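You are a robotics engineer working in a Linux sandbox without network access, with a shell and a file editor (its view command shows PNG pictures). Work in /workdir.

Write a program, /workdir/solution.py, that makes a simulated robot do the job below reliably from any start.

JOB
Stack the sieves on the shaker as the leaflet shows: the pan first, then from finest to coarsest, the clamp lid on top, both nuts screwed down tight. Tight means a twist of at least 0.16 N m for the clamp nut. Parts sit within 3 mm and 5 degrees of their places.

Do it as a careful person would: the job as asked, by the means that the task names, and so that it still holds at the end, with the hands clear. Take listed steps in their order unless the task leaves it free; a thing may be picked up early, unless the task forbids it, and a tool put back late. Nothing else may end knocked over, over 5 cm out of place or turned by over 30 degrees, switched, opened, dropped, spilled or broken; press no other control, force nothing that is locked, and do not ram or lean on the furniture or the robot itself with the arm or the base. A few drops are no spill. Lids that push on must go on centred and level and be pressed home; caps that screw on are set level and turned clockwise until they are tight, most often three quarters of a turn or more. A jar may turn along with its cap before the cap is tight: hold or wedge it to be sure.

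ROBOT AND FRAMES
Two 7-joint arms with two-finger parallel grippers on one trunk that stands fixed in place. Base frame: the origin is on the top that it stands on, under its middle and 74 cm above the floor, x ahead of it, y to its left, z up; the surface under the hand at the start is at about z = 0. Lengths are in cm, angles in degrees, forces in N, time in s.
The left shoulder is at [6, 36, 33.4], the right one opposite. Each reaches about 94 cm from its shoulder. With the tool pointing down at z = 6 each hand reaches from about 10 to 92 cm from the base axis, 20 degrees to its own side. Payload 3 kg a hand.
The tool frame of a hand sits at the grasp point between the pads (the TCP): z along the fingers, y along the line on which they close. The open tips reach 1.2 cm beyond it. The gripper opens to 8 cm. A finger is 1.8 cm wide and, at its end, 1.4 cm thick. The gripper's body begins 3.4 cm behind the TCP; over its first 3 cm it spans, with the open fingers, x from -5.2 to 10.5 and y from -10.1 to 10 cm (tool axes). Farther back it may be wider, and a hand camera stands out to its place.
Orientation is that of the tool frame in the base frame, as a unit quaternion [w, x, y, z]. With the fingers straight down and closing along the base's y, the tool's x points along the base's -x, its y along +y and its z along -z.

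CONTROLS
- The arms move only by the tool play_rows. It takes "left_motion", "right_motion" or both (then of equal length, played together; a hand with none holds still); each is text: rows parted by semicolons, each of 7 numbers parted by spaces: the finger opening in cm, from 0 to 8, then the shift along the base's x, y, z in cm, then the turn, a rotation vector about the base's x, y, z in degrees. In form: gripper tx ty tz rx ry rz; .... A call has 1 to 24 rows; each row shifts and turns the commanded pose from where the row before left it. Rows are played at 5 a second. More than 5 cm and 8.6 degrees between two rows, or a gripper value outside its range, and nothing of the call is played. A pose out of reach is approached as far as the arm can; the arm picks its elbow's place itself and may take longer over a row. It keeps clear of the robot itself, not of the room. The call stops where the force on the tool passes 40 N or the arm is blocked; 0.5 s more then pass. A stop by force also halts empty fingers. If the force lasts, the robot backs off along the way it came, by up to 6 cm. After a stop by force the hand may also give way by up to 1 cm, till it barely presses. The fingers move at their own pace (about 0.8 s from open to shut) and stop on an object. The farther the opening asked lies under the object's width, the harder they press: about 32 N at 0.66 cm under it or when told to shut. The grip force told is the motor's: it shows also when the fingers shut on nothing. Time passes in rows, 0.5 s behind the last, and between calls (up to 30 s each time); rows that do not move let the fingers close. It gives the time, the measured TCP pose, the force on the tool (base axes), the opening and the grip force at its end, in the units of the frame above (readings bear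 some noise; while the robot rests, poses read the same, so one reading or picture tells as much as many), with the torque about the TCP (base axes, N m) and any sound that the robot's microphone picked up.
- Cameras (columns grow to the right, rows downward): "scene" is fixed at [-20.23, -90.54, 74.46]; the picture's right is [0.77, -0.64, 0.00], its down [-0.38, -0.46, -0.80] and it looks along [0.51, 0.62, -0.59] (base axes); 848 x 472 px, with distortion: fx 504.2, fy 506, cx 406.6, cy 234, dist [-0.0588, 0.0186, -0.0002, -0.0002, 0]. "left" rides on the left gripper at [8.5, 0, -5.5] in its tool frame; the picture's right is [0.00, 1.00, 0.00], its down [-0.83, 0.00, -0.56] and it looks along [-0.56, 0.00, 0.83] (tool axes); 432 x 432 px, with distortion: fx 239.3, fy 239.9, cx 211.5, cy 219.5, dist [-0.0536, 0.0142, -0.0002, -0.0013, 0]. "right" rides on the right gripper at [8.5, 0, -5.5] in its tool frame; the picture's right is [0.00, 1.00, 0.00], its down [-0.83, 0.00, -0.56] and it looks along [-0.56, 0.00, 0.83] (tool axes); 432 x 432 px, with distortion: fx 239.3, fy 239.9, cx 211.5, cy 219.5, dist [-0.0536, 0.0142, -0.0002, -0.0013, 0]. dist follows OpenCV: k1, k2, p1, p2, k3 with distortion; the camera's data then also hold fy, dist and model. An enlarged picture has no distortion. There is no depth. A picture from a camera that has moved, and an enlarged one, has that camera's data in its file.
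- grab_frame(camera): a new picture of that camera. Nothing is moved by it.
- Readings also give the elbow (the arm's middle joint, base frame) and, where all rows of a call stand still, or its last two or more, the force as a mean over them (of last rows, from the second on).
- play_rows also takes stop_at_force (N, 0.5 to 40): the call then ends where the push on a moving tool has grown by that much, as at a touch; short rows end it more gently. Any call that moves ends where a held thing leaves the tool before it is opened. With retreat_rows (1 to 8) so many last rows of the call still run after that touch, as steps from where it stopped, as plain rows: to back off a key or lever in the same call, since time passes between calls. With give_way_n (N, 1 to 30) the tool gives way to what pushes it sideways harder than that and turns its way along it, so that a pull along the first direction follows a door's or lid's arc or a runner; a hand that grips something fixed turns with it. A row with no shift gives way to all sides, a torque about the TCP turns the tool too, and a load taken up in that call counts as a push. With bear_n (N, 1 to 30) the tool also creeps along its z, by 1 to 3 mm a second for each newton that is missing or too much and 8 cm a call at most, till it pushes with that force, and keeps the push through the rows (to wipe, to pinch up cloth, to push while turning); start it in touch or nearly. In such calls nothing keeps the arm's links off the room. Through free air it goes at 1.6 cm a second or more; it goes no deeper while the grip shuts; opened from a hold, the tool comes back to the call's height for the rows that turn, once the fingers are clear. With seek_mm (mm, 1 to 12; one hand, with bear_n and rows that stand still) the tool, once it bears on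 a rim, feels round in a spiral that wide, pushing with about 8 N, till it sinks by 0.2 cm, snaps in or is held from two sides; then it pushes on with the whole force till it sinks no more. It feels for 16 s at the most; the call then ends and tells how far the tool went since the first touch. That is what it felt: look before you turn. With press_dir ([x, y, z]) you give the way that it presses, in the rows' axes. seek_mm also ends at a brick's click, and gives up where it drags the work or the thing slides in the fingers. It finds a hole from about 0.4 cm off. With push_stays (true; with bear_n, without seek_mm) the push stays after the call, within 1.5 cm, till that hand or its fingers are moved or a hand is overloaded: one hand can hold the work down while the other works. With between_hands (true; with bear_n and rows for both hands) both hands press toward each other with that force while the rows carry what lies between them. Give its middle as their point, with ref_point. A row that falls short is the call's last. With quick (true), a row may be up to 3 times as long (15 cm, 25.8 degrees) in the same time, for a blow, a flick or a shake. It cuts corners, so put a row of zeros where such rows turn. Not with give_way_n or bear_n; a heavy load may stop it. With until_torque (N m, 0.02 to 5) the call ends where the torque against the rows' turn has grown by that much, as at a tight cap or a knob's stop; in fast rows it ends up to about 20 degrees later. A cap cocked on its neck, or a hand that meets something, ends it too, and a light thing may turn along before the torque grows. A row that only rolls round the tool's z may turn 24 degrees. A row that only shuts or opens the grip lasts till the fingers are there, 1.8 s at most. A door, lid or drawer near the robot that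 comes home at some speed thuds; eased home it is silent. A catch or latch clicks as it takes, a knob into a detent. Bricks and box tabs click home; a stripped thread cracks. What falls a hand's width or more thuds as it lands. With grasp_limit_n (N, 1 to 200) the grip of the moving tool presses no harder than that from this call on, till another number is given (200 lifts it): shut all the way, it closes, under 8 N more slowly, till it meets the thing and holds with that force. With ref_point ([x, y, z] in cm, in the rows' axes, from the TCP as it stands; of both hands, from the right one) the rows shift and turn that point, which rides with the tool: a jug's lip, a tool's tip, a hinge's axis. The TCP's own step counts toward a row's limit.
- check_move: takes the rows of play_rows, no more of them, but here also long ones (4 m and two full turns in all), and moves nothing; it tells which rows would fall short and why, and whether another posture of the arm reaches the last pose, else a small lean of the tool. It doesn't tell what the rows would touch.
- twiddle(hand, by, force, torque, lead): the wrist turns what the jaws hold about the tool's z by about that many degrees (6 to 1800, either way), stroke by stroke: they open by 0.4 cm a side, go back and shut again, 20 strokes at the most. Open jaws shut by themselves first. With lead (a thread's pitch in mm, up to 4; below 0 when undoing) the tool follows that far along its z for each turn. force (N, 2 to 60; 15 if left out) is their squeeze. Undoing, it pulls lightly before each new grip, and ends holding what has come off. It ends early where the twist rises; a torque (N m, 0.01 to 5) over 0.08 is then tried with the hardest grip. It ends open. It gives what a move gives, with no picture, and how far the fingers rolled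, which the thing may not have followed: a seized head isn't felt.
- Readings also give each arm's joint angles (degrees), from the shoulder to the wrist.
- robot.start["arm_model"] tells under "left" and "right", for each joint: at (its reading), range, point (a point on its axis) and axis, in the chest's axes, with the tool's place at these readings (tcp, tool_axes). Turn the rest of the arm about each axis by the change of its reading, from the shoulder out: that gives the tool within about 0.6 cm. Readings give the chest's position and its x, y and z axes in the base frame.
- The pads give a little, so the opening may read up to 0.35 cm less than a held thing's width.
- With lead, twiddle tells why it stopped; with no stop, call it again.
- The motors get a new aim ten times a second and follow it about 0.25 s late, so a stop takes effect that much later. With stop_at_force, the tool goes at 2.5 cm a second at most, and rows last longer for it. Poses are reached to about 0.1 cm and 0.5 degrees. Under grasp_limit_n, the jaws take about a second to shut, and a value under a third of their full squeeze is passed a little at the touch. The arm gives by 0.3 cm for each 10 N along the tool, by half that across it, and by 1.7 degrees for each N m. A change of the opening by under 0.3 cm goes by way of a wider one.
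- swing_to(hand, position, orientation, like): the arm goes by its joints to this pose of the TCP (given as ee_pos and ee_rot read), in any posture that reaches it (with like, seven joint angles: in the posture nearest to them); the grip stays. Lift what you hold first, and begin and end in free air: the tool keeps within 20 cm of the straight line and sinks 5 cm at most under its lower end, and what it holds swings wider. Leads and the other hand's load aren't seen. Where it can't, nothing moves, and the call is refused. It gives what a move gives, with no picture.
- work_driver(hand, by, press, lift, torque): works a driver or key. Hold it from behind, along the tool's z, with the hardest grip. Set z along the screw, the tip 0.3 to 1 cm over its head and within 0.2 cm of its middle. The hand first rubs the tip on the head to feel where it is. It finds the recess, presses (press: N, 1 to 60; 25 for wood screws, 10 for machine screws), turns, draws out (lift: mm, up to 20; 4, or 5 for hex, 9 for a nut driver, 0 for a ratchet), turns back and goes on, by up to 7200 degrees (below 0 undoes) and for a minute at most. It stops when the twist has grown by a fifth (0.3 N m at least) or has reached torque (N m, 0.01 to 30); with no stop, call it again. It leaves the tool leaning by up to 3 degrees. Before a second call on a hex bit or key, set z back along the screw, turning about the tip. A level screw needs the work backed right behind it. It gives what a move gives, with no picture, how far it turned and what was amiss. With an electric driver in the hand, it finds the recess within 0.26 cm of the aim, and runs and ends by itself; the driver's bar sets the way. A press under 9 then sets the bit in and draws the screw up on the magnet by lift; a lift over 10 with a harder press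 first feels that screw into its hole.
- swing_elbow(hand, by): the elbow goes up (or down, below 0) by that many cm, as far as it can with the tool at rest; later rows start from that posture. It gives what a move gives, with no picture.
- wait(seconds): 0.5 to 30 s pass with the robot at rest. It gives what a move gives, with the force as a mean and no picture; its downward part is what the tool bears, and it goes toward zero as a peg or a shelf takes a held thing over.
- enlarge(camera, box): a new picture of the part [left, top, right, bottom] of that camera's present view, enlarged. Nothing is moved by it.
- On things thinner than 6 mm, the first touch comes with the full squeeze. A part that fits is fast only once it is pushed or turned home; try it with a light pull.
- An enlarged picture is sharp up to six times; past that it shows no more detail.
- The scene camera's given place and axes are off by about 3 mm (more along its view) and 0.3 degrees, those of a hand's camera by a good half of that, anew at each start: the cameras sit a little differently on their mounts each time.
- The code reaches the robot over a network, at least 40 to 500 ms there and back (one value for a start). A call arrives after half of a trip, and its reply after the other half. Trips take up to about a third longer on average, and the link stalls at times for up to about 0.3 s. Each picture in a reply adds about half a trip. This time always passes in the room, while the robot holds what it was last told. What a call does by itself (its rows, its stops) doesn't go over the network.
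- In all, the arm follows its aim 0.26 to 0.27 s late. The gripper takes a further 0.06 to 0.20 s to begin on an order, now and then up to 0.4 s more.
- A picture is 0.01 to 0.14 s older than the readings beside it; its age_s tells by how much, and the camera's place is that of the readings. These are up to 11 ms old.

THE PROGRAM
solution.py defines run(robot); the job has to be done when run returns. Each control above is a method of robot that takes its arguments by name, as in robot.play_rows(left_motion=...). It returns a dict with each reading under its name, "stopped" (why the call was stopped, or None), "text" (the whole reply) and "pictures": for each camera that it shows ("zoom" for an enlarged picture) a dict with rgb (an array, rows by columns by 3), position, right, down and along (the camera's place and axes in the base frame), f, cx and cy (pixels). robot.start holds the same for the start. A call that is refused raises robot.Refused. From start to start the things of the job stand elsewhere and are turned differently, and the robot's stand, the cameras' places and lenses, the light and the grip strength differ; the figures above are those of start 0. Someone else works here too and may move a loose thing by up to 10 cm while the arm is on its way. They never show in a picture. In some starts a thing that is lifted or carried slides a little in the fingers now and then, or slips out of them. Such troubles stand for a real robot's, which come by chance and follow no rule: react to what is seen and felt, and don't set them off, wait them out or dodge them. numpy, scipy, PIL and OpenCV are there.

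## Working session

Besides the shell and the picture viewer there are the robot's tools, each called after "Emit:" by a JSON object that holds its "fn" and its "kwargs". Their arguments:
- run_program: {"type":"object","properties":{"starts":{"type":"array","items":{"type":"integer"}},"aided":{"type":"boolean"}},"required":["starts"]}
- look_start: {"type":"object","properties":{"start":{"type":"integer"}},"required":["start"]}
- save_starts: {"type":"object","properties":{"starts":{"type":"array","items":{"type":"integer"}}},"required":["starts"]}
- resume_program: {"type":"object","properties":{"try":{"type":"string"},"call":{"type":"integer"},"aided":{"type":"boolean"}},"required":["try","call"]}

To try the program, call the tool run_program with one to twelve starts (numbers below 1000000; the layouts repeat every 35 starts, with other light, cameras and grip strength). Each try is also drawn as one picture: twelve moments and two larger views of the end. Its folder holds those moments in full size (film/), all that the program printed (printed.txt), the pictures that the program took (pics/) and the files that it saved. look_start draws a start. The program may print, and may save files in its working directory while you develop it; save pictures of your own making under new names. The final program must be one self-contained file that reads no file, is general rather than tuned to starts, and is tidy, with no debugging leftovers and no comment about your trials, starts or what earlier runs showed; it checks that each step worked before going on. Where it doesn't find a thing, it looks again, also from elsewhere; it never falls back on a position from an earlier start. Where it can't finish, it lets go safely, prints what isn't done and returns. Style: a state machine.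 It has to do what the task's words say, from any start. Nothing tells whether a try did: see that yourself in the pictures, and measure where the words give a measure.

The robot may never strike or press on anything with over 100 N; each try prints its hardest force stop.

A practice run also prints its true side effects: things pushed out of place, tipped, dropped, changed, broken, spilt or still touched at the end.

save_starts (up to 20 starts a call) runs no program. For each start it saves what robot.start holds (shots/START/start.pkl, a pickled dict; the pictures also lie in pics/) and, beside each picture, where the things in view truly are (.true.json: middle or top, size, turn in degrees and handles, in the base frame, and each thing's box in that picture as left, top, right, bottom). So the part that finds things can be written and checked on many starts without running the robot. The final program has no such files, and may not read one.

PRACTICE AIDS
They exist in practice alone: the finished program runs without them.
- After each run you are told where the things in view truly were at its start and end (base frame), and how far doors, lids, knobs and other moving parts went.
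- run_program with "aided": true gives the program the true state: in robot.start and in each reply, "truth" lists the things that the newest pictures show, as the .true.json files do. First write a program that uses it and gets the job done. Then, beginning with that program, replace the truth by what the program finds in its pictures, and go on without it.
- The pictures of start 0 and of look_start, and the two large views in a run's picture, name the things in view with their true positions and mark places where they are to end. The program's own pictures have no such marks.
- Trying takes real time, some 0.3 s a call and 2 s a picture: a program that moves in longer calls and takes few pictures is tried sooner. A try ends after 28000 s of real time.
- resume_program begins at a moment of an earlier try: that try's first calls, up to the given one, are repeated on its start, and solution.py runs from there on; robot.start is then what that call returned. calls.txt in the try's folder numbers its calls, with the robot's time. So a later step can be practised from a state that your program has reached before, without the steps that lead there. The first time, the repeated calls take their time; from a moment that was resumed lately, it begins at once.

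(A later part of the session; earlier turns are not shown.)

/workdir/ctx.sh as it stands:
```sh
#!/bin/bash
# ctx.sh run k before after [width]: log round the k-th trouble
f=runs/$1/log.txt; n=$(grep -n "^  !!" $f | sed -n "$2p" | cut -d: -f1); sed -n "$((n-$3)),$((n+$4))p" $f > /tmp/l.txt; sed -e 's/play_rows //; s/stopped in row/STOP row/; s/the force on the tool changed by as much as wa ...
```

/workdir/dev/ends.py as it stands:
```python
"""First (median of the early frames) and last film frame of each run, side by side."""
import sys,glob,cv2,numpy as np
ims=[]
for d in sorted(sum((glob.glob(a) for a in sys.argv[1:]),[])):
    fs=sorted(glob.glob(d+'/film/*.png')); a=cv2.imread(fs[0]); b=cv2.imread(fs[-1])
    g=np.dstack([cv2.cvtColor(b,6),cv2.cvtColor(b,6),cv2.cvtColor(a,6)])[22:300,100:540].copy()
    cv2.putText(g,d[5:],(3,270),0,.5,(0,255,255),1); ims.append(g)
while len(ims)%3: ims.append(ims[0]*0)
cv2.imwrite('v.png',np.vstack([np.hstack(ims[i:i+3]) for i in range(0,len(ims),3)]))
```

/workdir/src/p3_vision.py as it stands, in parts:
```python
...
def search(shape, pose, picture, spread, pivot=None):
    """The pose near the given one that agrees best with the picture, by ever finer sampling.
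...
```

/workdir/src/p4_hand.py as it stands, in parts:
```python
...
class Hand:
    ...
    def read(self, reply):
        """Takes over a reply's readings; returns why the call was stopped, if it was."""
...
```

Emit:
{"fn": "run_program", "kwargs": {"starts": [134,111,133,110,145,180,146,112,113,114,115,118]}}

```text
start 134: the program ran to its end; ended at 1305 s after 709 calls; force stops 0; side effects: none; picture: runs/046_start134/film.png
truly, at the start (base frame, cm): sieve pan middle [20.1, 7.7, 1.9], turned -102.0 degrees; finest sieve middle [15.4, 53.3, 1.9], turned -104.0 degrees; fine sieve middle [42.4, -15.8, 1.9], turned 141.0 degrees; coarse sieve middle [22.8, 35.3, 1.9], turned -49.0 degrees; coarsest sieve middle [19.6, -11.6, 1.9], turned -22.0 degrees; clamp lid middle [43.0, 40.7, 2.1], turned -82.0 degrees; clamp nut middle [49.0, -3.1, 1.0], turned -51.0 degrees; clamp nut middle [32.4, -29.3, 1.0], turned 88.0 degrees; leaflet middle [66.4, 13.5, 13.3], turned -88.0 degrees
truly, at the end (base frame, cm): sieve pan middle [35.0, 15.0, 7.2], turned -174.0 degrees; finest sieve middle [35.0, 14.9, 10.2], turned -44.0 degrees; fine sieve middle [35.0, 14.9, 13.2], turned -150.0 degrees; coarse sieve middle [35.1, 14.9, 16.2], turned 25.0 degrees; coarsest sieve middle [35.0, 15.0, 19.2], turned 26.0 degrees; clamp lid middle [35.1, 14.9, 22.4], turned -90.0 degrees; clamp nut middle [34.8, 23.8, 23.4], turned -166.0 degrees; clamp nut middle [34.8, 6.1, 23.4], turned -153.0 degrees
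GRASP: the pan is not where it was
GRASP: the right hand did not get through: the held thing left the tool
The stack is built and clamped.

start 111: the program ran to its end; ended at 1309 s after 592 calls; force stops 0; side effects: none; picture: runs/046_start111/film.png
truly, at the start (base frame, cm): sieve pan middle [16.0, 2.9, 1.9], turned -48.0 degrees; fine sieve middle [31.9, -27.6, 1.9], turned -121.0 degrees; coarse sieve middle [27.7, 43.8, 1.9], turned 56.0 degrees; coarsest sieve middle [14.6, -17.4, 1.9], turned -145.0 degrees; clamp lid middle [49.5, 47.6, 2.1], turned -89.0 degrees; clamp nut middle [31.1, -15.3, 1.0], turned 46.0 degrees; clamp nut middle [52.5, -17.5, 1.0], turned -167.0 degrees; leaflet middle [52.6, 9.7, 13.3], turned -84.0 degrees
truly, at the end (base frame, cm): sieve pan middle [30.0, 20.0, 7.2], turned -54.0 degrees; finest sieve middle [30.0, 20.0, 10.2], turned -154.0 degrees; fine sieve middle [30.0, 20.0, 13.2], turned 170.0 degrees; coarse sieve middle [30.1, 20.0, 16.2], turned 36.0 degrees; coarsest sieve middle [30.0, 20.0, 19.2], turned 109.0 degrees; clamp lid middle [30.0, 19.9, 22.4], turned -90.0 degrees; clamp nut middle [30.2, 11.2, 23.4], turned -10.0 degrees; clamp nut middle [30.1, 29.0, 23.4], turned 60.0 degrees
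GRASP: the nut is not where it was
The stack is built and clamped.

start 133: the program ran to its end; ended at 1438 s after 799 calls; force stops 0; side effects: none; picture: runs/046_start133/film.png
truly, at the start (base frame, cm): sieve pan middle [18.4, -12.6, 1.9], turned 58.0 degrees; fine sieve middle [37.4, -14.7, 1.9], turned -94.0 degrees; coarse sieve middle [26.8, 29.8, 1.9], turned 83.0 degrees; coarsest sieve middle [25.7, -41.7, 1.9], turned -175.0 degrees; clamp lid middle [43.1, 38.3, 2.1], turned 91.0 degrees; clamp nut middle [34.1, -29.1, 1.0], turned 136.0 degrees; clamp nut middle [43.4, 3.7, 1.0], turned 98.0 degrees; leaflet middle [59.4, 5.0, 13.3], turned -91.0 degrees
truly, at the end (base frame, cm): sieve pan middle [30.1, 9.9, 7.2], turned -141.0 degrees; finest sieve middle [30.1, 9.9, 10.2], turned -28.0 degrees; fine sieve middle [30.1, 10.0, 13.2], turned -140.0 degrees; coarse sieve middle [30.0, 10.0, 16.2], turned 40.0 degrees; coarsest sieve middle [30.0, 9.9, 19.2], turned -108.0 degrees; clamp lid middle [30.0, 9.9, 22.4], turned -90.0 degrees; clamp nut middle [30.1, 1.0, 23.4], turned -63.0 degrees; clamp nut middle [30.2, 18.8, 23.4], turned 8.0 degrees
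GRASP: the left hand did not get through: the held thing left the tool
GRASP: the left hand did not get through: the held thing left the tool
GRASP: the right hand did not get through: the held thing left the tool
GRASP: the right hand did not get through: the held thing left the tool
The stack is built and clamped.

start 110: the program ran to its end; ended at 1174 s after 590 calls; force stops 0; side effects: none; picture: runs/046_start110/film.png
truly, at the start (base frame, cm): sieve pan middle [14.1, 1.6, 1.9], turned 117.0 degrees; finest sieve middle [27.2, 56.8, 1.9], turned 145.0 degrees; fine sieve middle [44.5, -7.3, 1.9], turned -30.0 degrees; coarse sieve middle [29.9, 32.1, 1.9], turned -103.0 degrees; coarsest sieve middle [18.2, -14.0, 1.9], turned 113.0 degrees; clamp lid middle [46.9, 40.6, 2.1], turned -95.0 degrees; clamp nut middle [44.4, -19.2, 1.0], turned -180.0 degrees; clamp nut middle [34.1, -21.0, 1.0], turned -120.0 degrees; leaflet middle [66.2, 10.2, 13.3], turned -90.0 degrees
truly, at the end (base frame, cm): sieve pan middle [35.0, 10.1, 7.2], turned -148.0 degrees; finest sieve middle [35.0, 10.1, 10.2], turned 91.0 degrees; fine sieve middle [35.0, 10.0, 13.2], turned -99.0 degrees; coarse sieve middle [35.0, 9.9, 16.2], turned -121.0 degrees; coarsest sieve middle [35.0, 10.0, 19.2], turned 135.0 degrees; clamp lid middle [35.0, 9.9, 22.4], turned 90.0 degrees; clamp nut middle [34.9, 1.1, 23.4], turned -129.0 degrees; clamp nut middle [35.0, 18.6, 23.4], turned -79.0 degrees
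GRASP: the sieve with wires 5.6 mm apart is not where it was
The stack is built and clamped.

start 145: the program ran to its end; ended at 1085 s after 591 calls; force stops 0; side effects: none; picture: runs/046_start145/film.png
truly, at the start (base frame, cm): sieve pan middle [14.1, 1.6, 1.9], turned 117.0 degrees; finest sieve middle [27.2, 56.8, 1.9], turned 145.0 degrees; fine sieve middle [44.5, -7.3, 1.9], turned -30.0 degrees; coarse sieve middle [29.9, 32.1, 1.9], turned -103.0 degrees; coarsest sieve middle [18.2, -14.0, 1.9], turned 113.0 degrees; clamp lid middle [46.9, 40.6, 2.1], turned -95.0 degrees; clamp nut middle [44.4, -19.2, 1.0], turned -180.0 degrees; clamp nut middle [34.1, -21.0, 1.0], turned -120.0 degrees; leaflet middle [66.2, 10.2, 13.3], turned -90.0 degrees
truly, at the end (base frame, cm): sieve pan middle [35.0, 10.0, 7.2], turned -44.0 degrees; finest sieve middle [35.0, 10.1, 10.2], turned 91.0 degrees; fine sieve middle [35.0, 10.0, 13.2], turned -100.0 degrees; coarse sieve middle [35.0, 10.0, 16.2], turned -136.0 degrees; coarsest sieve middle [35.1, 10.0, 19.2], turned 90.0 degrees; clamp lid middle [35.1, 9.9, 22.4], turned 90.0 degrees; clamp nut middle [34.8, 1.1, 23.4], turned -156.0 degrees; clamp nut middle [34.8, 18.9, 23.4], turned 163.0 degrees
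GRASP: the right hand did not get through: the held thing left the tool
The stack is built and clamped.

start 180: the program ran to its end; ended at 1267 s after 601 calls; force stops 0; side effects: none; picture: runs/046_start180/film.png
truly, at the start (base frame, cm): sieve pan middle [14.1, 1.6, 1.9], turned 117.0 degrees; finest sieve middle [27.2, 56.8, 1.9], turned 145.0 degrees; fine sieve middle [44.5, -7.3, 1.9], turned -30.0 degrees; coarse sieve middle [29.9, 32.1, 1.9], turned -103.0 degrees; coarsest sieve middle [18.2, -14.0, 1.9], turned 113.0 degrees; clamp lid middle [46.9, 40.6, 2.1], turned -95.0 degrees; clamp nut middle [44.4, -19.2, 1.0], turned -180.0 degrees; clamp nut middle [34.1, -21.0, 1.0], turned -120.0 degrees; leaflet middle [66.2, 10.2, 13.3], turned -90.0 degrees
truly, at the end (base frame, cm): sieve pan middle [35.0, 10.0, 7.2], turned -149.0 degrees; finest sieve middle [35.0, 10.1, 10.2], turned 91.0 degrees; fine sieve middle [35.0, 10.1, 13.2], turned -25.0 degrees; coarse sieve middle [35.0, 10.0, 16.2], turned -138.0 degrees; coarsest sieve middle [35.0, 9.9, 19.2], turned 136.0 degrees; clamp lid middle [35.1, 9.9, 22.4], turned 90.0 degrees; clamp nut middle [34.9, 18.6, 23.4], turned -116.0 degrees; clamp nut middle [35.1, 1.0, 23.4], turned -64.0 degrees
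GRASP: the sieve with wires 3.0 mm apart is not where it was
The stack is built and clamped.

start 146: the program ran to its end; ended at 1127 s after 555 calls; force stops 0; side effects: none; picture: runs/046_start146/film.png
truly, at the start (base frame, cm): sieve pan middle [16.0, 2.9, 1.9], turned -48.0 degrees; fine sieve middle [31.9, -27.6, 1.9], turned -121.0 degrees; coarse sieve middle [27.7, 43.9, 1.9], turned 56.0 degrees; coarsest sieve middle [14.6, -17.4, 1.9], turned -145.0 degrees; clamp lid middle [49.5, 47.6, 2.1], turned -89.0 degrees; clamp nut middle [31.1, -15.3, 1.0], turned 46.0 degrees; clamp nut middle [52.5, -17.5, 1.0], turned -167.0 degrees; leaflet middle [52.6, 9.7, 13.3], turned -84.0 degrees
truly, at the end (base frame, cm): sieve pan middle [30.1, 20.0, 7.2], turned -40.0 degrees; finest sieve middle [30.1, 20.0, 10.2], turned -153.0 degrees; fine sieve middle [30.1, 20.0, 13.2], turned 169.0 degrees; coarse sieve middle [30.1, 19.9, 16.2], turned 36.0 degrees; coarsest sieve middle [30.1, 19.9, 19.2], turned 133.0 degrees; clamp lid middle [30.1, 19.9, 22.4], turned 90.0 degrees; clamp nut middle [30.1, 28.7, 23.4], turned -47.0 degrees; clamp nut middle [30.0, 11.0, 23.4], turned -100.0 degrees
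GRASP: the sieve with wires 11.2 mm apart is not where it was
The stack is built and clamped.

start 112: the program ran to its end; ended at 1010 s after 505 calls; force stops 0; side effects: none; picture: runs/046_start112/film.png
truly, at the start (base frame, cm): sieve pan middle [15.7, -9.5, 1.9], turned -137.0 degrees; finest sieve middle [29.8, 49.0, 1.9], turned -169.0 degrees; fine sieve middle [53.2, -28.1, 1.9], turned -179.0 degrees; coarse sieve middle [25.2, 24.1, 1.9], turned 0.0 degrees; coarsest sieve middle [29.4, -39.2, 1.9], turned 118.0 degrees; clamp lid middle [47.2, 42.6, 2.1], turned -87.0 degrees; clamp nut middle [43.1, -22.6, 1.0], turned -51.0 degrees; clamp nut middle [46.1, -10.3, 1.0], turned 106.0 degrees; leaflet middle [67.1, 1.9, 13.3], turned -90.0 degrees
truly, at the end (base frame, cm): sieve pan middle [35.1, 5.0, 7.2], turned 112.0 degrees; finest sieve middle [35.0, 5.1, 10.2], turned -8.0 degrees; fine sieve middle [35.0, 5.1, 13.2], turned 94.0 degrees; coarse sieve middle [35.0, 5.0, 16.2], turned 113.0 degrees; coarsest sieve middle [35.0, 5.0, 19.2], turned 168.0 degrees; clamp lid middle [35.0, 5.0, 22.4], turned -90.0 degrees; clamp nut middle [35.0, -4.0, 23.4], turned -100.0 degrees; clamp nut middle [35.2, 13.9, 23.4], turned 29.0 degrees
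The stack is built and clamped.

start 113: the program ran to its end; ended at 1091 s after 530 calls; force stops 0; side effects: none; picture: runs/046_start113/film.png
truly, at the start (base frame, cm): sieve pan middle [50.7, -59.0, 1.9], turned -121.0 degrees; finest sieve middle [27.6, 20.2, 1.9], turned 9.0 degrees; fine sieve middle [26.8, -38.1, 1.9], turned -111.0 degrees; coarse sieve middle [17.6, 5.3, 1.9], turned 0.0 degrees; coarsest sieve middle [15.5, -56.0, 1.9], turned 33.0 degrees; clamp lid middle [50.2, 22.3, 2.1], turned -133.0 degrees; clamp nut middle [39.3, -56.8, 1.0], turned -110.0 degrees; clamp nut middle [42.1, -44.7, 1.0], turned 144.0 degrees; leaflet middle [65.6, -18.1, 13.3], turned -86.0 degrees
truly, at the end (base frame, cm): sieve pan middle [35.0, -15.0, 7.2], turned 67.0 degrees; finest sieve middle [35.0, -15.0, 10.2], turned 111.0 degrees; fine sieve middle [35.0, -15.0, 13.2], turned -60.0 degrees; coarse sieve middle [35.0, -15.0, 16.2], turned -21.0 degrees; coarsest sieve middle [35.0, -15.0, 19.2], turned -148.0 degrees; clamp lid middle [35.1, -15.1, 22.4], turned -90.0 degrees; clamp nut middle [35.2, -23.8, 23.4], turned -8.0 degrees; clamp nut middle [35.1, -6.4, 23.4], turned -64.0 degrees
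The stack is built and clamped.

start 114: the program ran to its end; ended at 1142 s after 615 calls; force stops 0; side effects: none; picture: runs/046_start114/film.png
truly, at the start (base frame, cm): sieve pan middle [21.7, -2.9, 1.9], turned 111.0 degrees; finest sieve middle [33.2, 45.3, 1.9], turned -35.0 degrees; fine sieve middle [44.1, -8.0, 1.9], turned 42.0 degrees; coarse sieve middle [12.2, 15.4, 1.9], turned -157.0 degrees; coarsest sieve middle [29.8, -28.5, 1.9], turned 173.0 degrees; clamp lid middle [55.5, 50.8, 2.1], turned -79.0 degrees; clamp nut middle [53.5, -26.2, 1.0], turned -43.0 degrees; clamp nut middle [32.2, -2.4, 1.0], turned 177.0 degrees; leaflet middle [67.0, 14.2, 13.3], turned -89.0 degrees
truly, at the end (base frame, cm): sieve pan middle [35.0, 15.0, 7.2], turned -169.0 degrees; finest sieve middle [35.0, 15.0, 10.2], turned -74.0 degrees; fine sieve middle [35.0, 15.0, 13.2], turned 168.0 degrees; coarse sieve middle [35.0, 15.0, 16.2], turned -115.0 degrees; coarsest sieve middle [35.0, 14.9, 19.2], turned 116.0 degrees; clamp lid middle [35.0, 14.9, 22.4], turned -90.0 degrees; clamp nut middle [34.9, 23.9, 23.4], turned 130.0 degrees; clamp nut middle [34.8, 6.1, 23.4], turned -152.0 degrees
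The stack is built and clamped.

start 115: the program ran to its end; ended at 1096 s after 481 calls; force stops 0; side effects: none; picture: runs/046_start115/film.png
truly, at the start (base frame, cm): sieve pan middle [20.5, 2.6, 1.9], turned 8.0 degrees; finest sieve middle [18.3, 21.8, 1.9], turned -137.0 degrees; fine sieve middle [49.3, -10.8, 1.9], turned -94.0 degrees; coarse sieve middle [26.8, 39.0, 1.9], turned -179.0 degrees; coarsest sieve middle [20.5, -18.7, 1.9], turned -135.0 degrees; clamp lid middle [48.0, 47.8, 2.1], turned 90.0 degrees; clamp nut middle [42.3, -25.9, 1.0], turned 153.0 degrees; clamp nut middle [32.6, -28.8, 1.0], turned -85.0 degrees; leaflet middle [66.8, 21.3, 13.3], turned -91.0 degrees
truly, at the end (base frame, cm): sieve pan middle [35.0, 15.0, 7.2], turned -108.0 degrees; finest sieve middle [35.0, 15.1, 10.2], turned -57.0 degrees; fine sieve middle [35.0, 15.1, 13.2], turned -159.0 degrees; coarse sieve middle [35.0, 15.0, 16.2], turned -155.0 degrees; coarsest sieve middle [35.1, 14.9, 19.2], turned 137.0 degrees; clamp lid middle [35.1, 15.0, 22.4], turned -90.0 degrees; clamp nut middle [35.0, 24.0, 23.4], turned 100.0 degrees; clamp nut middle [35.0, 6.0, 23.4], turned -88.0 degrees
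The stack is built and clamped.

start 118: the program ran to its end; ended at 1033 s after 507 calls; force stops 0; side effects: none; picture: runs/046_start118/film.png
truly, at the start (base frame, cm): sieve pan middle [19.9, -6.1, 1.9], turned -113.0 degrees; finest sieve middle [19.9, 53.2, 1.9], turned 82.0 degrees; fine sieve middle [55.5, -20.4, 1.9], turned 159.0 degrees; coarse sieve middle [27.7, 36.6, 1.9], turned -60.0 degrees; coarsest sieve middle [14.3, -22.0, 1.9], turned 92.0 degrees; clamp lid middle [56.8, 48.7, 2.1], turned -30.0 degrees; clamp nut middle [41.5, -17.5, 1.0], turned -110.0 degrees; clamp nut middle [45.2, -0.7, 1.0], turned 114.0 degrees; leaflet middle [62.5, 12.7, 13.3], turned -99.0 degrees
truly, at the end (base frame, cm): sieve pan middle [35.0, 15.0, 7.2], turned -21.0 degrees; finest sieve middle [34.9, 15.0, 10.2], turned -28.0 degrees; fine sieve middle [35.0, 15.0, 13.2], turned -42.0 degrees; coarse sieve middle [35.0, 15.0, 16.2], turned -50.0 degrees; coarsest sieve middle [35.0, 15.0, 19.2], turned 2.0 degrees; clamp lid middle [35.0, 14.9, 22.4], turned -90.0 degrees; clamp nut middle [34.9, 23.6, 23.4], turned -117.0 degrees; clamp nut middle [34.8, 6.2, 23.4], turned -171.0 degrees
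The stack is built and clamped.
```

```bash
cd /workdir && cat > dev/events.py <<'E'
"""Each trouble of the given runs, with where the thing was planned and where it was found next."""
import sys,glob,re
for d in sorted(sum((glob.glob(a) for a in sys.argv[1:]),[])):
    L=open(d+'/log.txt').read().split('\n'); plan=''
    for i,l in enumerate(L):
        if l.startswith('  plan'): plan=l
        if l.startswith('  !!'):
            nxt=next((m for m in L[i:] if m.startswith('  plan')),'')
            f=lambda s:(re.search(r'plan (.*?) (left|right) .*pick (\[.*?\])',s) or [0,'','',''])
            call=next((m for m in L[i::-1] if m.startswith('   #')),''); p=re.search(r' p(\[.*?\])',call)
            print(d[5:],l[5:75].replace('Trouble',''),'|',f(plan)[1][-13:],f(plan)[3],'tcp',p and p[1],'->',f(nxt)[1][-13:],f(nxt)[3])
E
python dev/events.py 'runs/046*' | cut -c1-230; python dev/ends.py 'runs/046*'; python - <<'E'
import cv2
im=cv2.imread('/workdir/v.png'); cv2.imwrite('/workdir/v.png',cv2.resize(im,None,fx=.75,fy=.75,interpolation=cv2.INTER_AREA))
E
```

```text
046_start110 grasp ('the sieve with wires 5.6 mm apart is not where it was') |  5.6 mm apart [29.88 32.    0.  ] tcp [32.5, 36.44, 6.45] ->  5.7 mm apart [35.65 39.4   0.  ]
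046_start111 grasp ('the nut is not where it was') | nut [ 30.83 -15.37   0.  ] tcp [30.91, -15.6, 5.43] -> nut [ 52.69 -17.38   0.  ]
046_start133 grasp ('the left hand did not get through: the held thing left  |  3.1 mm apart [ 37.49 -14.64   0.  ] tcp [32.99, -17.23, 11.95] ->  3.0 mm apart [ 36.   -15.66   0.  ]
046_start133 grasp ('the left hand did not get through: the held thing left  |  5.7 mm apart [26.82 29.72  0.  ] tcp [30.45, 33.29, 9.0] ->  5.7 mm apart [26.81 29.58  0.  ]
046_start133 grasp ('the right hand did not get through: the held thing left | 11.1 mm apart [ 25.71 -41.83   0.  ] tcp [30.01, -39.27, 8.09] -> 11.2 mm apart [ 25.28 -42.64   0.  ]
046_start133 grasp ('the right hand did not get through: the held thing left | 11.2 mm apart [ 25.28 -42.64   0.  ] tcp [27.73, -38.12, 12.01] -> 11.0 mm apart [ 26.97 -40.11   0.  ]
046_start134 grasp ('the pan is not where it was') | pan [20.08  7.8   0.  ] tcp [20.14, 12.78, 6.43] -> pan [20.35 14.51  0.  ]
046_start134 grasp ('the right hand did not get through: the held thing left |  1.6 mm apart [ 52. -32.   0.] tcp [55.39, -28.32, 9.69] ->  1.6 mm apart [ 52.26 -32.29   0.  ]
046_start145 grasp ('the right hand did not get through: the held thing left | pan [14.06  1.54  0.  ] tcp [15.39, 6.38, 8.92] -> pan [14.28  1.57  0.  ]
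046_start146 grasp ('the sieve with wires 11.2 mm apart is not where it was' | 11.2 mm apart [ 14.49 -17.27   0.  ] tcp [13.29, -12.4, 6.42] -> 11.2 mm apart [ 20.81 -22.16   0.  ]
046_start180 grasp ('the sieve with wires 3.0 mm apart is not where it was') |  3.0 mm apart [44.53 -7.27  0.  ] tcp [42.09, -11.76, 6.41] ->  3.0 mm apart [ 41.12 -11.91   0.  ]
```

View /workdir/v.png

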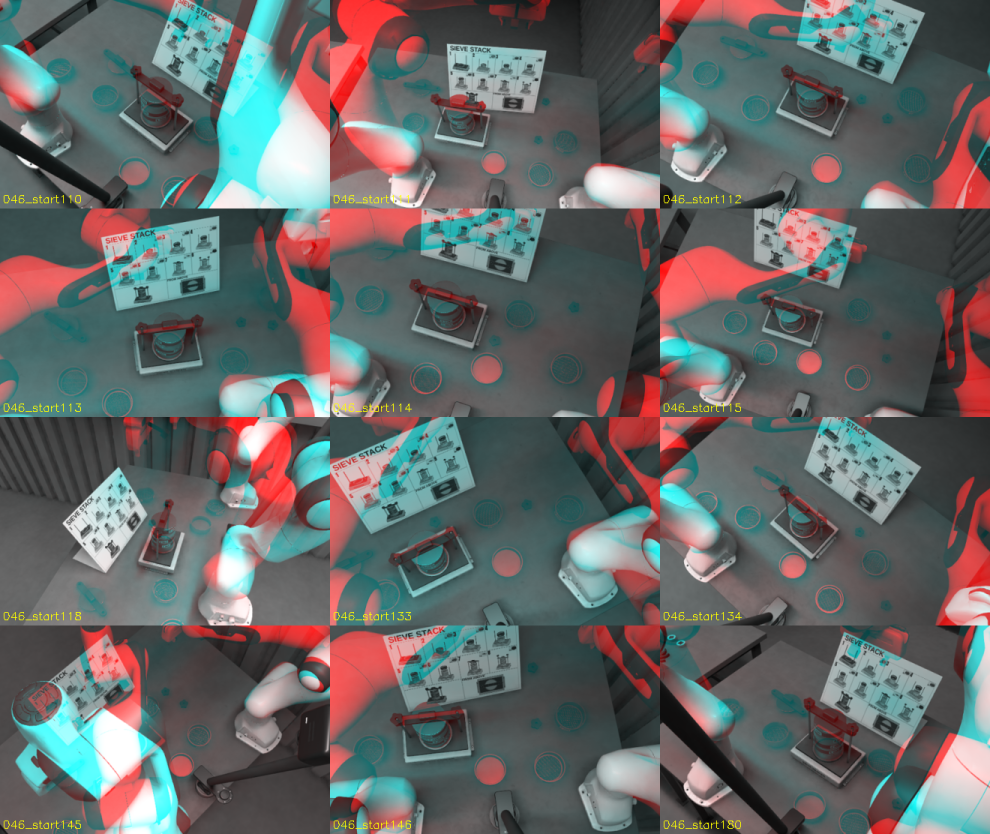

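Emit:
{"fn": "run_program", "kwargs": {"starts": [105,109,119,120,121,122,123,124,125,126,127,128]}}

```text
start 105: the program ran to its end; ended at 1107 s after 604 calls; force stops 0; side effects: none; picture: runs/047_start105/film.png
truly, at the start (base frame, cm): sieve pan middle [19.5, -21.3, 1.9], turned -130.0 degrees; finest sieve middle [28.7, 24.0, 1.9], turned 113.0 degrees; fine sieve middle [43.4, -34.3, 1.9], turned 100.0 degrees; coarse sieve middle [18.6, -1.5, 1.9], turned 116.0 degrees; coarsest sieve middle [18.7, -54.2, 1.9], turned 140.0 degrees; clamp lid middle [50.0, 15.2, 2.1], turned 68.0 degrees; clamp nut middle [46.3, -61.1, 1.0], turned 87.0 degrees; clamp nut middle [45.3, -46.8, 1.0], turned -25.0 degrees; leaflet middle [63.5, -23.4, 13.3], turned -94.0 degrees
truly, at the end (base frame, cm): sieve pan middle [34.9, -14.9, 7.2], turned 0.0 degrees; finest sieve middle [35.0, -15.0, 10.2], turned 180.0 degrees; fine sieve middle [35.0, -15.0, 13.2], turned -177.0 degrees; coarse sieve middle [35.0, -14.9, 16.2], turned 19.0 degrees; coarsest sieve middle [35.1, -15.0, 19.2], turned -41.0 degrees; clamp lid middle [35.1, -15.1, 22.4], turned 90.0 degrees; clamp nut middle [35.1, -23.9, 23.4], turned -44.0 degrees; clamp nut middle [35.0, -6.0, 23.4], turned 80.0 degrees
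GRASP: the right hand did not get through: the held thing left the tool
The stack is built and clamped.

start 109: the program ran to its end; ended at 1190 s after 655 calls; force stops 0; side effects: none; picture: runs/047_start109/film.png
truly, at the start (base frame, cm): sieve pan middle [17.0, 11.2, 1.9], turned 149.0 degrees; finest sieve middle [26.1, 46.0, 1.9], turned 178.0 degrees; fine sieve middle [45.2, -10.5, 1.9], turned 91.0 degrees; coarse sieve middle [22.7, 29.7, 1.9], turned 92.0 degrees; coarsest sieve middle [14.5, -12.3, 1.9], turned 11.0 degrees; clamp lid middle [43.3, 38.8, 2.1], turned -95.0 degrees; clamp nut middle [53.8, -41.2, 1.0], turned 175.0 degrees; clamp nut middle [34.8, -19.9, 1.0], turned 93.0 degrees; leaflet middle [66.0, 15.2, 13.3], turned -94.0 degrees
truly, at the end (base frame, cm): sieve pan middle [35.0, 9.9, 7.2], turned 49.0 degrees; finest sieve middle [35.0, 10.0, 10.2], turned 97.0 degrees; fine sieve middle [35.1, 10.0, 13.2], turned 5.0 degrees; coarse sieve middle [35.1, 9.9, 16.2], turned -5.0 degrees; coarsest sieve middle [35.1, 9.9, 19.2], turned -18.0 degrees; clamp lid middle [35.1, 9.9, 22.4], turned 90.0 degrees; clamp nut middle [35.1, 1.1, 23.4], turned -46.0 degrees; clamp nut middle [34.9, 18.9, 23.4], turned 136.0 degrees
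GRASP: the right hand did not get through: the held thing left the tool
The stack is built and clamped.

start 119: the program ran to its end; ended at 1204 s after 580 calls; force stops 0; side effects: none; picture: runs/047_start119/film.png
truly, at the start (base frame, cm): sieve pan middle [12.8, 0.2, 1.9], turned -158.0 degrees; finest sieve middle [49.1, 33.9, 1.9], turned 72.0 degrees; fine sieve middle [48.2, -12.5, 1.9], turned -20.0 degrees; coarse sieve middle [17.5, 17.8, 1.9], turned -163.0 degrees; coarsest sieve middle [21.4, -22.4, 1.9], turned -175.0 degrees; clamp lid middle [42.3, 50.9, 2.1], turned 5.0 degrees; clamp nut middle [47.4, 9.4, 1.0], turned -179.0 degrees; clamp nut middle [43.0, -37.4, 1.0], turned -109.0 degrees; leaflet middle [66.9, 15.0, 13.3], turned -90.0 degrees
truly, at the end (base frame, cm): sieve pan middle [35.0, 14.9, 7.2], turned 28.0 degrees; finest sieve middle [35.0, 14.9, 10.2], turned 2.0 degrees; fine sieve middle [35.0, 14.9, 13.2], turned -104.0 degrees; coarse sieve middle [35.0, 14.9, 16.2], turned -126.0 degrees; coarsest sieve middle [35.0, 14.9, 19.2], turned 101.0 degrees; clamp lid middle [35.0, 14.9, 22.4], turned -90.0 degrees; clamp nut middle [34.9, 23.9, 23.4], turned 136.0 degrees; clamp nut middle [35.1, 6.0, 23.4], turned -61.0 degrees
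GRASP: the pan is not where it was
The stack is built and clamped.

start 120: the program ran to its end; ended at 993 s after 503 calls; force stops 0; side effects: none; picture: runs/047_start120/film.png
truly, at the start (base frame, cm): sieve pan middle [15.6, 2.1, 1.9], turned -44.0 degrees; finest sieve middle [17.1, 48.9, 1.9], turned 157.0 degrees; fine sieve middle [46.5, -11.6, 1.9], turned 11.0 degrees; coarse sieve middle [25.0, 32.9, 1.9], turned 14.0 degrees; coarsest sieve middle [27.8, -15.0, 1.9], turned -38.0 degrees; clamp lid middle [44.6, 39.4, 2.1], turned -102.0 degrees; clamp nut middle [33.9, -26.9, 1.0], turned 135.0 degrees; clamp nut middle [43.7, -40.6, 1.0], turned 143.0 degrees; leaflet middle [67.3, 12.0, 13.3], turned -89.0 degrees
truly, at the end (base frame, cm): sieve pan middle [35.0, 10.0, 7.2], turned 68.0 degrees; finest sieve middle [35.0, 10.1, 10.2], turned 176.0 degrees; fine sieve middle [35.0, 10.0, 13.2], turned -104.0 degrees; coarse sieve middle [35.0, 10.0, 16.2], turned -10.0 degrees; coarsest sieve middle [35.0, 9.9, 19.2], turned -168.0 degrees; clamp lid middle [35.0, 9.9, 22.4], turned 90.0 degrees; clamp nut middle [35.1, 1.0, 23.4], turned -65.0 degrees; clamp nut middle [35.0, 18.6, 23.4], turned -80.0 degrees
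The stack is built and clamped.

start 121: the program ran to its end; ended at 1009 s after 514 calls; force stops 0; side effects: none; picture: runs/047_start121/film.png
truly, at the start (base frame, cm): sieve pan middle [14.5, 2.1, 1.9], turned -161.0 degrees; finest sieve middle [19.9, 54.2, 1.9], turned 149.0 degrees; fine sieve middle [43.4, -8.7, 1.9], turned -92.0 degrees; coarse sieve middle [19.6, 22.5, 1.9], turned 67.0 degrees; coarsest sieve middle [23.2, -30.2, 1.9], turned -22.0 degrees; clamp lid middle [38.6, 46.2, 2.1], turned 72.0 degrees; clamp nut middle [23.4, -11.5, 1.0], turned 72.0 degrees; clamp nut middle [45.5, -20.8, 1.0], turned 166.0 degrees; leaflet middle [66.6, 16.0, 13.3], turned -90.0 degrees
truly, at the end (base frame, cm): sieve pan middle [35.0, 15.0, 7.2], turned 69.0 degrees; finest sieve middle [35.0, 15.0, 10.2], turned 53.0 degrees; fine sieve middle [35.0, 15.0, 13.2], turned 46.0 degrees; coarse sieve middle [35.0, 15.0, 16.2], turned 152.0 degrees; coarsest sieve middle [34.9, 14.9, 19.2], turned 158.0 degrees; clamp lid middle [35.1, 15.0, 22.4], turned -90.0 degrees; clamp nut middle [34.9, 6.3, 23.4], turned 137.0 degrees; clamp nut middle [34.9, 23.6, 23.4], turned -123.0 degrees
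The stack is built and clamped.

start 122: the program ran to its end; ended at 960 s after 460 calls; force stops 0; side effects: none; picture: runs/047_start122/film.png
truly, at the start (base frame, cm): sieve pan middle [26.7, -13.4, 1.9], turned 93.0 degrees; fine sieve middle [40.3, -19.0, 1.9], turned -95.0 degrees; coarse sieve middle [16.3, 20.5, 1.9], turned -59.0 degrees; coarsest sieve middle [33.3, -35.4, 1.9], turned 62.0 degrees; clamp lid middle [53.6, 40.9, 2.1], turned 2.0 degrees; clamp nut middle [51.5, -18.0, 1.0], turned -27.0 degrees; clamp nut middle [55.2, -32.2, 1.0], turned -63.0 degrees; leaflet middle [67.1, 2.8, 13.3], turned -92.0 degrees
truly, at the end (base frame, cm): sieve pan middle [35.0, 5.0, 7.2], turned 103.0 degrees; finest sieve middle [35.0, 5.1, 10.2], turned 3.0 degrees; fine sieve middle [35.0, 5.1, 13.2], turned 16.0 degrees; coarse sieve middle [34.9, 5.1, 16.2], turned 33.0 degrees; coarsest sieve middle [35.0, 5.1, 19.2], turned -179.0 degrees; clamp lid middle [35.0, 5.0, 22.4], turned 90.0 degrees; clamp nut middle [35.2, 13.9, 23.4], turned 30.0 degrees; clamp nut middle [34.8, -3.8, 23.4], turned -170.0 degrees
The stack is built and clamped.

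start 123: the program ran to its end; ended at 1103 s after 548 calls; force stops 0; side effects: none; picture: runs/047_start123/film.png
truly, at the start (base frame, cm): sieve pan middle [23.5, -4.1, 1.9], turned 131.0 degrees; fine sieve middle [43.5, 6.5, 1.9], turned -177.0 degrees; coarse sieve middle [15.5, 20.4, 1.9], turned -89.0 degrees; coarsest sieve middle [31.2, -27.0, 1.9], turned -76.0 degrees; clamp lid middle [41.1, 40.2, 2.1], turned -80.0 degrees; clamp nut middle [44.6, -4.0, 1.0], turned 74.0 degrees; clamp nut middle [53.1, -11.3, 1.0], turned -83.0 degrees; leaflet middle [61.0, 19.4, 13.3], turned -89.0 degrees
truly, at the end (base frame, cm): sieve pan middle [30.0, 20.0, 7.2], turned 124.0 degrees; finest sieve middle [30.0, 20.0, 10.2], turned 15.0 degrees; fine sieve middle [30.0, 20.0, 13.2], turned -63.0 degrees; coarse sieve middle [30.0, 20.0, 16.2], turned -4.0 degrees; coarsest sieve middle [30.0, 19.9, 19.2], turned -145.0 degrees; clamp lid middle [30.0, 19.9, 22.4], turned 90.0 degrees; clamp nut middle [29.8, 11.3, 23.4], turned 152.0 degrees; clamp nut middle [30.0, 28.6, 23.4], turned -80.0 degrees
GRASP: the sieve with wires 5.7 mm apart is not where it was
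The stack is built and clamped.

start 124: the program ran to its end; ended at 1082 s after 568 calls; force stops 0; side effects: none; picture: runs/047_start124/film.png
truly, at the start (base frame, cm): sieve pan middle [16.3, 1.1, 1.9], turned -1.0 degrees; finest sieve middle [20.7, 58.0, 1.9], turned -48.0 degrees; fine sieve middle [48.2, -3.2, 1.9], turned -161.0 degrees; coarse sieve middle [20.3, 23.2, 1.9], turned 90.0 degrees; coarsest sieve middle [36.5, -20.4, 1.9], turned 0.0 degrees; clamp lid middle [41.3, 55.9, 2.1], turned 99.0 degrees; clamp nut middle [55.4, -28.6, 1.0], turned 56.0 degrees; clamp nut middle [36.7, -7.8, 1.0], turned -31.0 degrees; leaflet middle [66.9, 15.0, 13.3], turned -90.0 degrees
truly, at the end (base frame, cm): sieve pan middle [35.0, 15.0, 7.2], turned 110.0 degrees; finest sieve middle [35.1, 15.1, 10.2], turned -116.0 degrees; fine sieve middle [35.0, 15.1, 13.2], turned -61.0 degrees; coarse sieve middle [35.0, 15.1, 16.2], turned 176.0 degrees; coarsest sieve middle [35.0, 15.1, 19.2], turned 22.0 degrees; clamp lid middle [35.1, 15.0, 22.4], turned 90.0 degrees; clamp nut middle [34.8, 23.7, 23.4], turned -152.0 degrees; clamp nut middle [35.2, 6.2, 23.4], turned 5.0 degrees
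CARRY: the left hand did not get through: the held thing left the tool
The stack is built and clamped.

start 125: the program ran to its end; ended at 1556 s after 904 calls; force stops 0; side effects: none; picture: runs/047_start125/film.png
truly, at the start (base frame, cm): sieve pan middle [19.4, -5.3, 1.9], turned -151.0 degrees; finest sieve middle [24.9, 47.2, 1.9], turned -54.0 degrees; fine sieve middle [45.7, -19.6, 1.9], turned 129.0 degrees; coarse sieve middle [16.3, 17.2, 1.9], turned 169.0 degrees; coarsest sieve middle [20.3, -21.4, 1.9], turned -75.0 degrees; clamp lid middle [46.9, 41.9, 2.1], turned 118.0 degrees; clamp nut middle [48.2, 7.1, 1.0], turned -7.0 degrees; clamp nut middle [52.2, -37.0, 1.0], turned 68.0 degrees; leaflet middle [66.9, 5.0, 13.3], turned -90.0 degrees
truly, at the end (base frame, cm): sieve pan middle [35.0, 5.0, 7.2], turned -82.0 degrees; finest sieve middle [35.0, 5.0, 10.2], turned -134.0 degrees; fine sieve middle [35.1, 4.9, 13.2], turned 28.0 degrees; coarse sieve middle [35.1, 4.8, 16.2], turned -102.0 degrees; coarsest sieve middle [35.1, 4.8, 19.2], turned -157.0 degrees; clamp lid middle [35.1, 4.9, 22.4], turned 90.0 degrees; clamp nut middle [34.8, -3.8, 23.4], turned 173.0 degrees; clamp nut middle [34.8, 13.7, 23.4], turned -164.0 degrees
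GRASP: the sieve with wires 5.7 mm apart is not in the fingers
GRASP: the left hand did not get through: the held thing left the tool
The stack is built and clamped.

start 126: the program ran to its end; ended at 1285 s after 662 calls; force stops 0; side effects: none; picture: runs/047_start126/film.png
truly, at the start (base frame, cm): sieve pan middle [25.2, -4.2, 1.9], turned 143.0 degrees; finest sieve middle [18.2, 52.6, 1.9], turned 111.0 degrees; fine sieve middle [40.0, -12.0, 1.9], turned -88.0 degrees; coarse sieve middle [30.2, 37.3, 1.9], turned -98.0 degrees; coarsest sieve middle [22.8, -20.9, 1.9], turned 166.0 degrees; clamp lid middle [47.6, 47.8, 2.1], turned 83.0 degrees; clamp nut middle [48.6, 1.5, 1.0], turned -58.0 degrees; clamp nut middle [39.5, -32.4, 1.0], turned 121.0 degrees; leaflet middle [67.5, 15.1, 13.3], turned -90.0 degrees
truly, at the end (base frame, cm): sieve pan middle [35.1, 15.0, 7.2], turned 161.0 degrees; finest sieve middle [35.0, 15.0, 10.2], turned 14.0 degrees; fine sieve middle [35.0, 14.9, 13.2], turned -111.0 degrees; coarse sieve middle [34.9, 14.9, 16.2], turned -103.0 degrees; coarsest sieve middle [35.0, 14.9, 19.2], turned 40.0 degrees; clamp lid middle [35.0, 14.9, 22.4], turned -90.0 degrees; clamp nut middle [34.9, 6.3, 23.4], turned 141.0 degrees; clamp nut middle [34.9, 23.9, 23.4], turned 132.0 degrees
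GRASP: the sieve with wires 11.1 mm apart is not where it was
APPROACH: the nut is not where it was
The stack is built and clamped.

start 127: the program ran to its end; ended at 1224 s after 568 calls; force stops 0; side effects: none; picture: runs/047_start127/film.png
truly, at the start (base frame, cm): sieve pan middle [24.1, -12.5, 1.9], turned -145.0 degrees; finest sieve middle [35.4, 50.4, 1.9], turned -3.0 degrees; fine sieve middle [47.1, -24.3, 1.9], turned -120.0 degrees; coarse sieve middle [20.5, 19.0, 1.9], turned -77.0 degrees; coarsest sieve middle [31.2, -30.9, 1.9], turned -88.0 degrees; clamp lid middle [38.3, 31.8, 2.1], turned -89.0 degrees; clamp nut middle [40.4, -38.1, 1.0], turned 93.0 degrees; clamp nut middle [10.0, -15.7, 1.0], turned -148.0 degrees; leaflet middle [62.8, 8.2, 13.3], turned -91.0 degrees
truly, at the end (base frame, cm): sieve pan middle [35.0, 4.9, 7.2], turned -136.0 degrees; finest sieve middle [35.0, 4.9, 10.2], turned -174.0 degrees; fine sieve middle [35.0, 5.0, 13.2], turned -41.0 degrees; coarse sieve middle [35.0, 4.9, 16.2], turned 38.0 degrees; coarsest sieve middle [34.9, 5.0, 19.2], turned 74.0 degrees; clamp lid middle [34.9, 5.1, 22.4], turned -90.0 degrees; clamp nut middle [34.8, -3.7, 23.4], turned 152.0 degrees; clamp nut middle [35.0, 13.6, 23.4], turned -101.0 degrees
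GRASP: the sieve with wires 11.3 mm apart is not where it was
The stack is built and clamped.

start 128: the program ran to its end; ended at 989 s after 521 calls; force stops 0; side effects: none; picture: runs/047_start128/film.png
truly, at the start (base frame, cm): sieve pan middle [38.6, 0.0, 1.9], turned 148.0 degrees; finest sieve middle [16.8, 64.5, 1.9], turned 96.0 degrees; fine sieve middle [43.7, 21.1, 1.9], turned -170.0 degrees; coarse sieve middle [32.2, 41.1, 1.9], turned -162.0 degrees; coarsest sieve middle [22.1, -20.0, 1.9], turned 165.0 degrees; clamp lid middle [44.3, 56.5, 2.1], turned -3.0 degrees; clamp nut middle [36.4, -16.6, 1.0], turned 85.0 degrees; clamp nut middle [43.5, -23.0, 1.0], turned 97.0 degrees; leaflet middle [62.5, 20.8, 13.3], turned -90.0 degrees
truly, at the end (base frame, cm): sieve pan middle [30.0, 20.0, 7.2], turned 113.0 degrees; finest sieve middle [30.0, 20.0, 10.2], turned -59.0 degrees; fine sieve middle [30.0, 20.0, 13.2], turned 125.0 degrees; coarse sieve middle [30.0, 20.0, 16.2], turned 178.0 degrees; coarsest sieve middle [30.0, 19.9, 19.2], turned 94.0 degrees; clamp lid middle [29.9, 19.9, 22.4], turned -90.0 degrees; clamp nut middle [30.2, 28.7, 23.4], turned -27.0 degrees; clamp nut middle [30.0, 11.4, 23.4], turned 83.0 degrees
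GRASP: the lid does not lie in the fingers as it should
The stack is built and clamped.
```

```bash
cd /workdir && python dev/events.py 'runs/047*' | cut -c1-220; python dev/ends.py 'runs/047*'; python - <<'E'
import cv2
im=cv2.imread('/workdir/v.png'); cv2.imwrite('/workdir/v.png',cv2.resize(im,None,fx=.7,fy=.7,interpolation=cv2.INTER_AREA))
E
grep -n 'begins' runs/047_start125/log.txt | awk '{printf "%s:%s ", substr($1,index($1,":")+1,5), $NF}'; echo; ./ctx.sh 047_start128 1 12 3 170
```

```text
047_start105 grasp ('the right hand did not get through: the held thing left |  5.6 mm apart [18.6  -1.53  0.  ] tcp [19.85, 3.13, 11.15] ->  5.8 mm apart [18.1  -2.13  0.  ]
047_start109 grasp ('the right hand did not get through: the held thing left | pan [16.95 11.27  0.  ] tcp [19.68, 15.64, 10.39] -> pan [17.19 11.1   0.  ]
047_start119 grasp ('the pan is not where it was') | pan [12.74  0.14  0.  ] tcp [14.06, 5.17, 6.38] -> pan [ 9.1  -8.48  0.  ]
047_start123 grasp ('the sieve with wires 5.7 mm apart is not where it was') |  5.7 mm apart [15.54 20.34  0.  ] tcp [10.46, 20.3, 6.29] ->  5.7 mm apart [ 9.99 15.81  0.  ]
047_start124 carry ('the left hand did not get through: the held thing left  | lid [41.25 55.92  0.  ] tcp [46.38, 33.43, 24.52] -> lid [47.95 42.2   0.  ]
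047_start125 grasp ('the sieve with wires 5.7 mm apart is not in the fingers |  5.7 mm apart [16.36 17.24  0.  ] tcp [16.44, 12.12, 11.88] ->  5.6 mm apart [16.11 16.91  0.  ]
047_start125 grasp ('the left hand did not get through: the held thing left  | nut [48. 24.  0.] tcp [47.67, 24.09, 10.14] -> nut [ 52.08 -37.32   0.  ]
047_start126 grasp ('the sieve with wires 11.1 mm apart is not where it was' | 11.1 mm apart [ 22.83 -20.8    0.  ] tcp [25.32, -16.56, 6.39] -> 11.2 mm apart [ 30.46 -21.56   0.  ]
047_start126 approach ('the nut is not where it was') | nut [44. -8.  0.] tcp [43.97, -7.96, 10.91] -> nut [ 39.74 -32.54   0.  ]
047_start127 grasp ('the sieve with wires 11.3 mm apart is not where it was' | 11.3 mm apart [ 31.25 -30.9    0.  ] tcp [33.74, -26.4, 6.28] -> 11.1 mm apart [ 24.98 -32.25   0.  ]
047_start128 grasp ('the lid does not lie in the fingers as it should') | lid [44.28 56.08  0.  ] tcp [44.43, 56.49, 3.42] -> lid [44.23 56.79  0.  ]
SURVE:0 CALIB:23 INSPE:86 CHOOS:112 APPRO:112 GRASP:117 CARRY:129 SEAT:133 RELEA:146 CHECK:149 CHOOS:152 APPRO:152 GRASP:158 CARRY:172 SEAT:177 RELEA:190 CHECK:193 CHOOS:196 APPRO:196 GRASP:205 CARRY:215 SEAT:220 RELEA:238 CHECK:241 CHOOS:244 APPRO:244 GRASP:248 RECOV:258 SURVE:261 CALIB:287 INSPE:287 CHOOS:299 APPRO:299 GRASP:304 CARRY:314 SEAT:320 RELEA:333 CHECK:336 CHOOS:339 APPRO:339 GRASP:348 CARRY:359 SEAT:363 RELEA:414 CHECK:417 CHOOS:420 APPRO:420 GRASP:425 CARRY:438 SEAT:443 RELEA:473 CHECK:476 CHOOS:479 APPRO:479 GRASP:485 CARRY:496 SET_D:499 CHOOS:504 APPRO:504 GRASP:510 RECOV:522 SURVE:525 CALIB:560 INSPE:560 CHOOS:560 APPRO:560 GRASP:567 CARRY:579 START:584 SCREW:595 RELEA:606 CHECK:609 CHOOS:612 APPRO:612 GRASP:622 CARRY:636 SET_D:639 CHOOS:644 APPRO:644 GRASP:649 CARRY:660 SET_D:664 SURVE:669 CALIB:703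 INSPE:703 CHOOS:703 APPRO:703 GRASP:713 CARRY:724 SET_D:727 CHOOS:732 APPRO:732 GRASP:737 CARRY:749 SET_D:752 CHOOS:757 APPRO:757 GRASP:762 CARRY:774 SET_D:777 CHOOS:782 APPRO:782 GRASP:788 CARRY:799 SET_D:803 SURVE:808 CALIB:823 INSPE:823 CHOOS:823 APPRO:823 GRASP:832 CARRY:845 START:850 SCREW:863 RELEA:874 CHECK:877 CHOOS:880 REACH:880 SCREW:892 RELEA:895 CHECK:898 CHOOS:901 PARK:901 

 #320 374s l {'F': 8} p[44.43,56.37,6.89] F[1.1,0.8,0.1] T[-0.01,0.01,0.01] w4.98 q[-14,20,-11,136,-8,45,-20]   err [ 0.08 -0.13 -0.12] [-0.25 -0.3 0.26]
 pick [44.37 56.55 0. ] r[ 0. 0. -3.]
GRASP begins after call 320
 fit aim LID [44.35 56.53 0.16] moved [-0.01 -0.02 0.16] tilt 0.0 yaw -3 q 0.86
 #323 378s l {'F': 5} p[44.34,56.7,3.85] F[-0.8,-0.5,-0.4] T[0.01,0.02,0.02] w4.98 q[-14,25,-11,134,-9,42,-20]   err [-0.07 0.23 0.07] [ 0.07 0.21 -0.29]
 #324 379s l p[44.43,56.48,3.39] F[0.7,-0.7,-0.4] T[-0.01,0.01,0.0] w4.98 q[-14,25,-11,134,-8,41,-20]   err [ 0.02 0.01 -0.09] [0.16 0.09 0.16]
 #325 381s l p[44.43,56.49,3.42] F[-0.1,0.1,0.3] T[-0.01,-0.02,-0.02] w2.74 q[-14,25,-11,134,-8,41,-20] 
 fit measure_grip LID [44.37 56.49 0.26] moved [-0.06 -0. 0.24] tilt 0.6 yaw -3 q 0.92
 grip [-1.13 -0.03 2.98] [-0.09 -0.77 -0.01] w 2.74 score 0
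 !! grasp Trouble('the lid does not lie in the fingers as it should')
 pick [44.43 56.52 0. ] r[ 0. 0. -3.]
RECOVER begins after call 327
 #329 385s l p[44.43,56.48,3.42] F[0.0,-0.1,0.9] T[-0.03,0.04,0.01] w4.98 q[-14,25,-11,134,-8,41,-20] 
```

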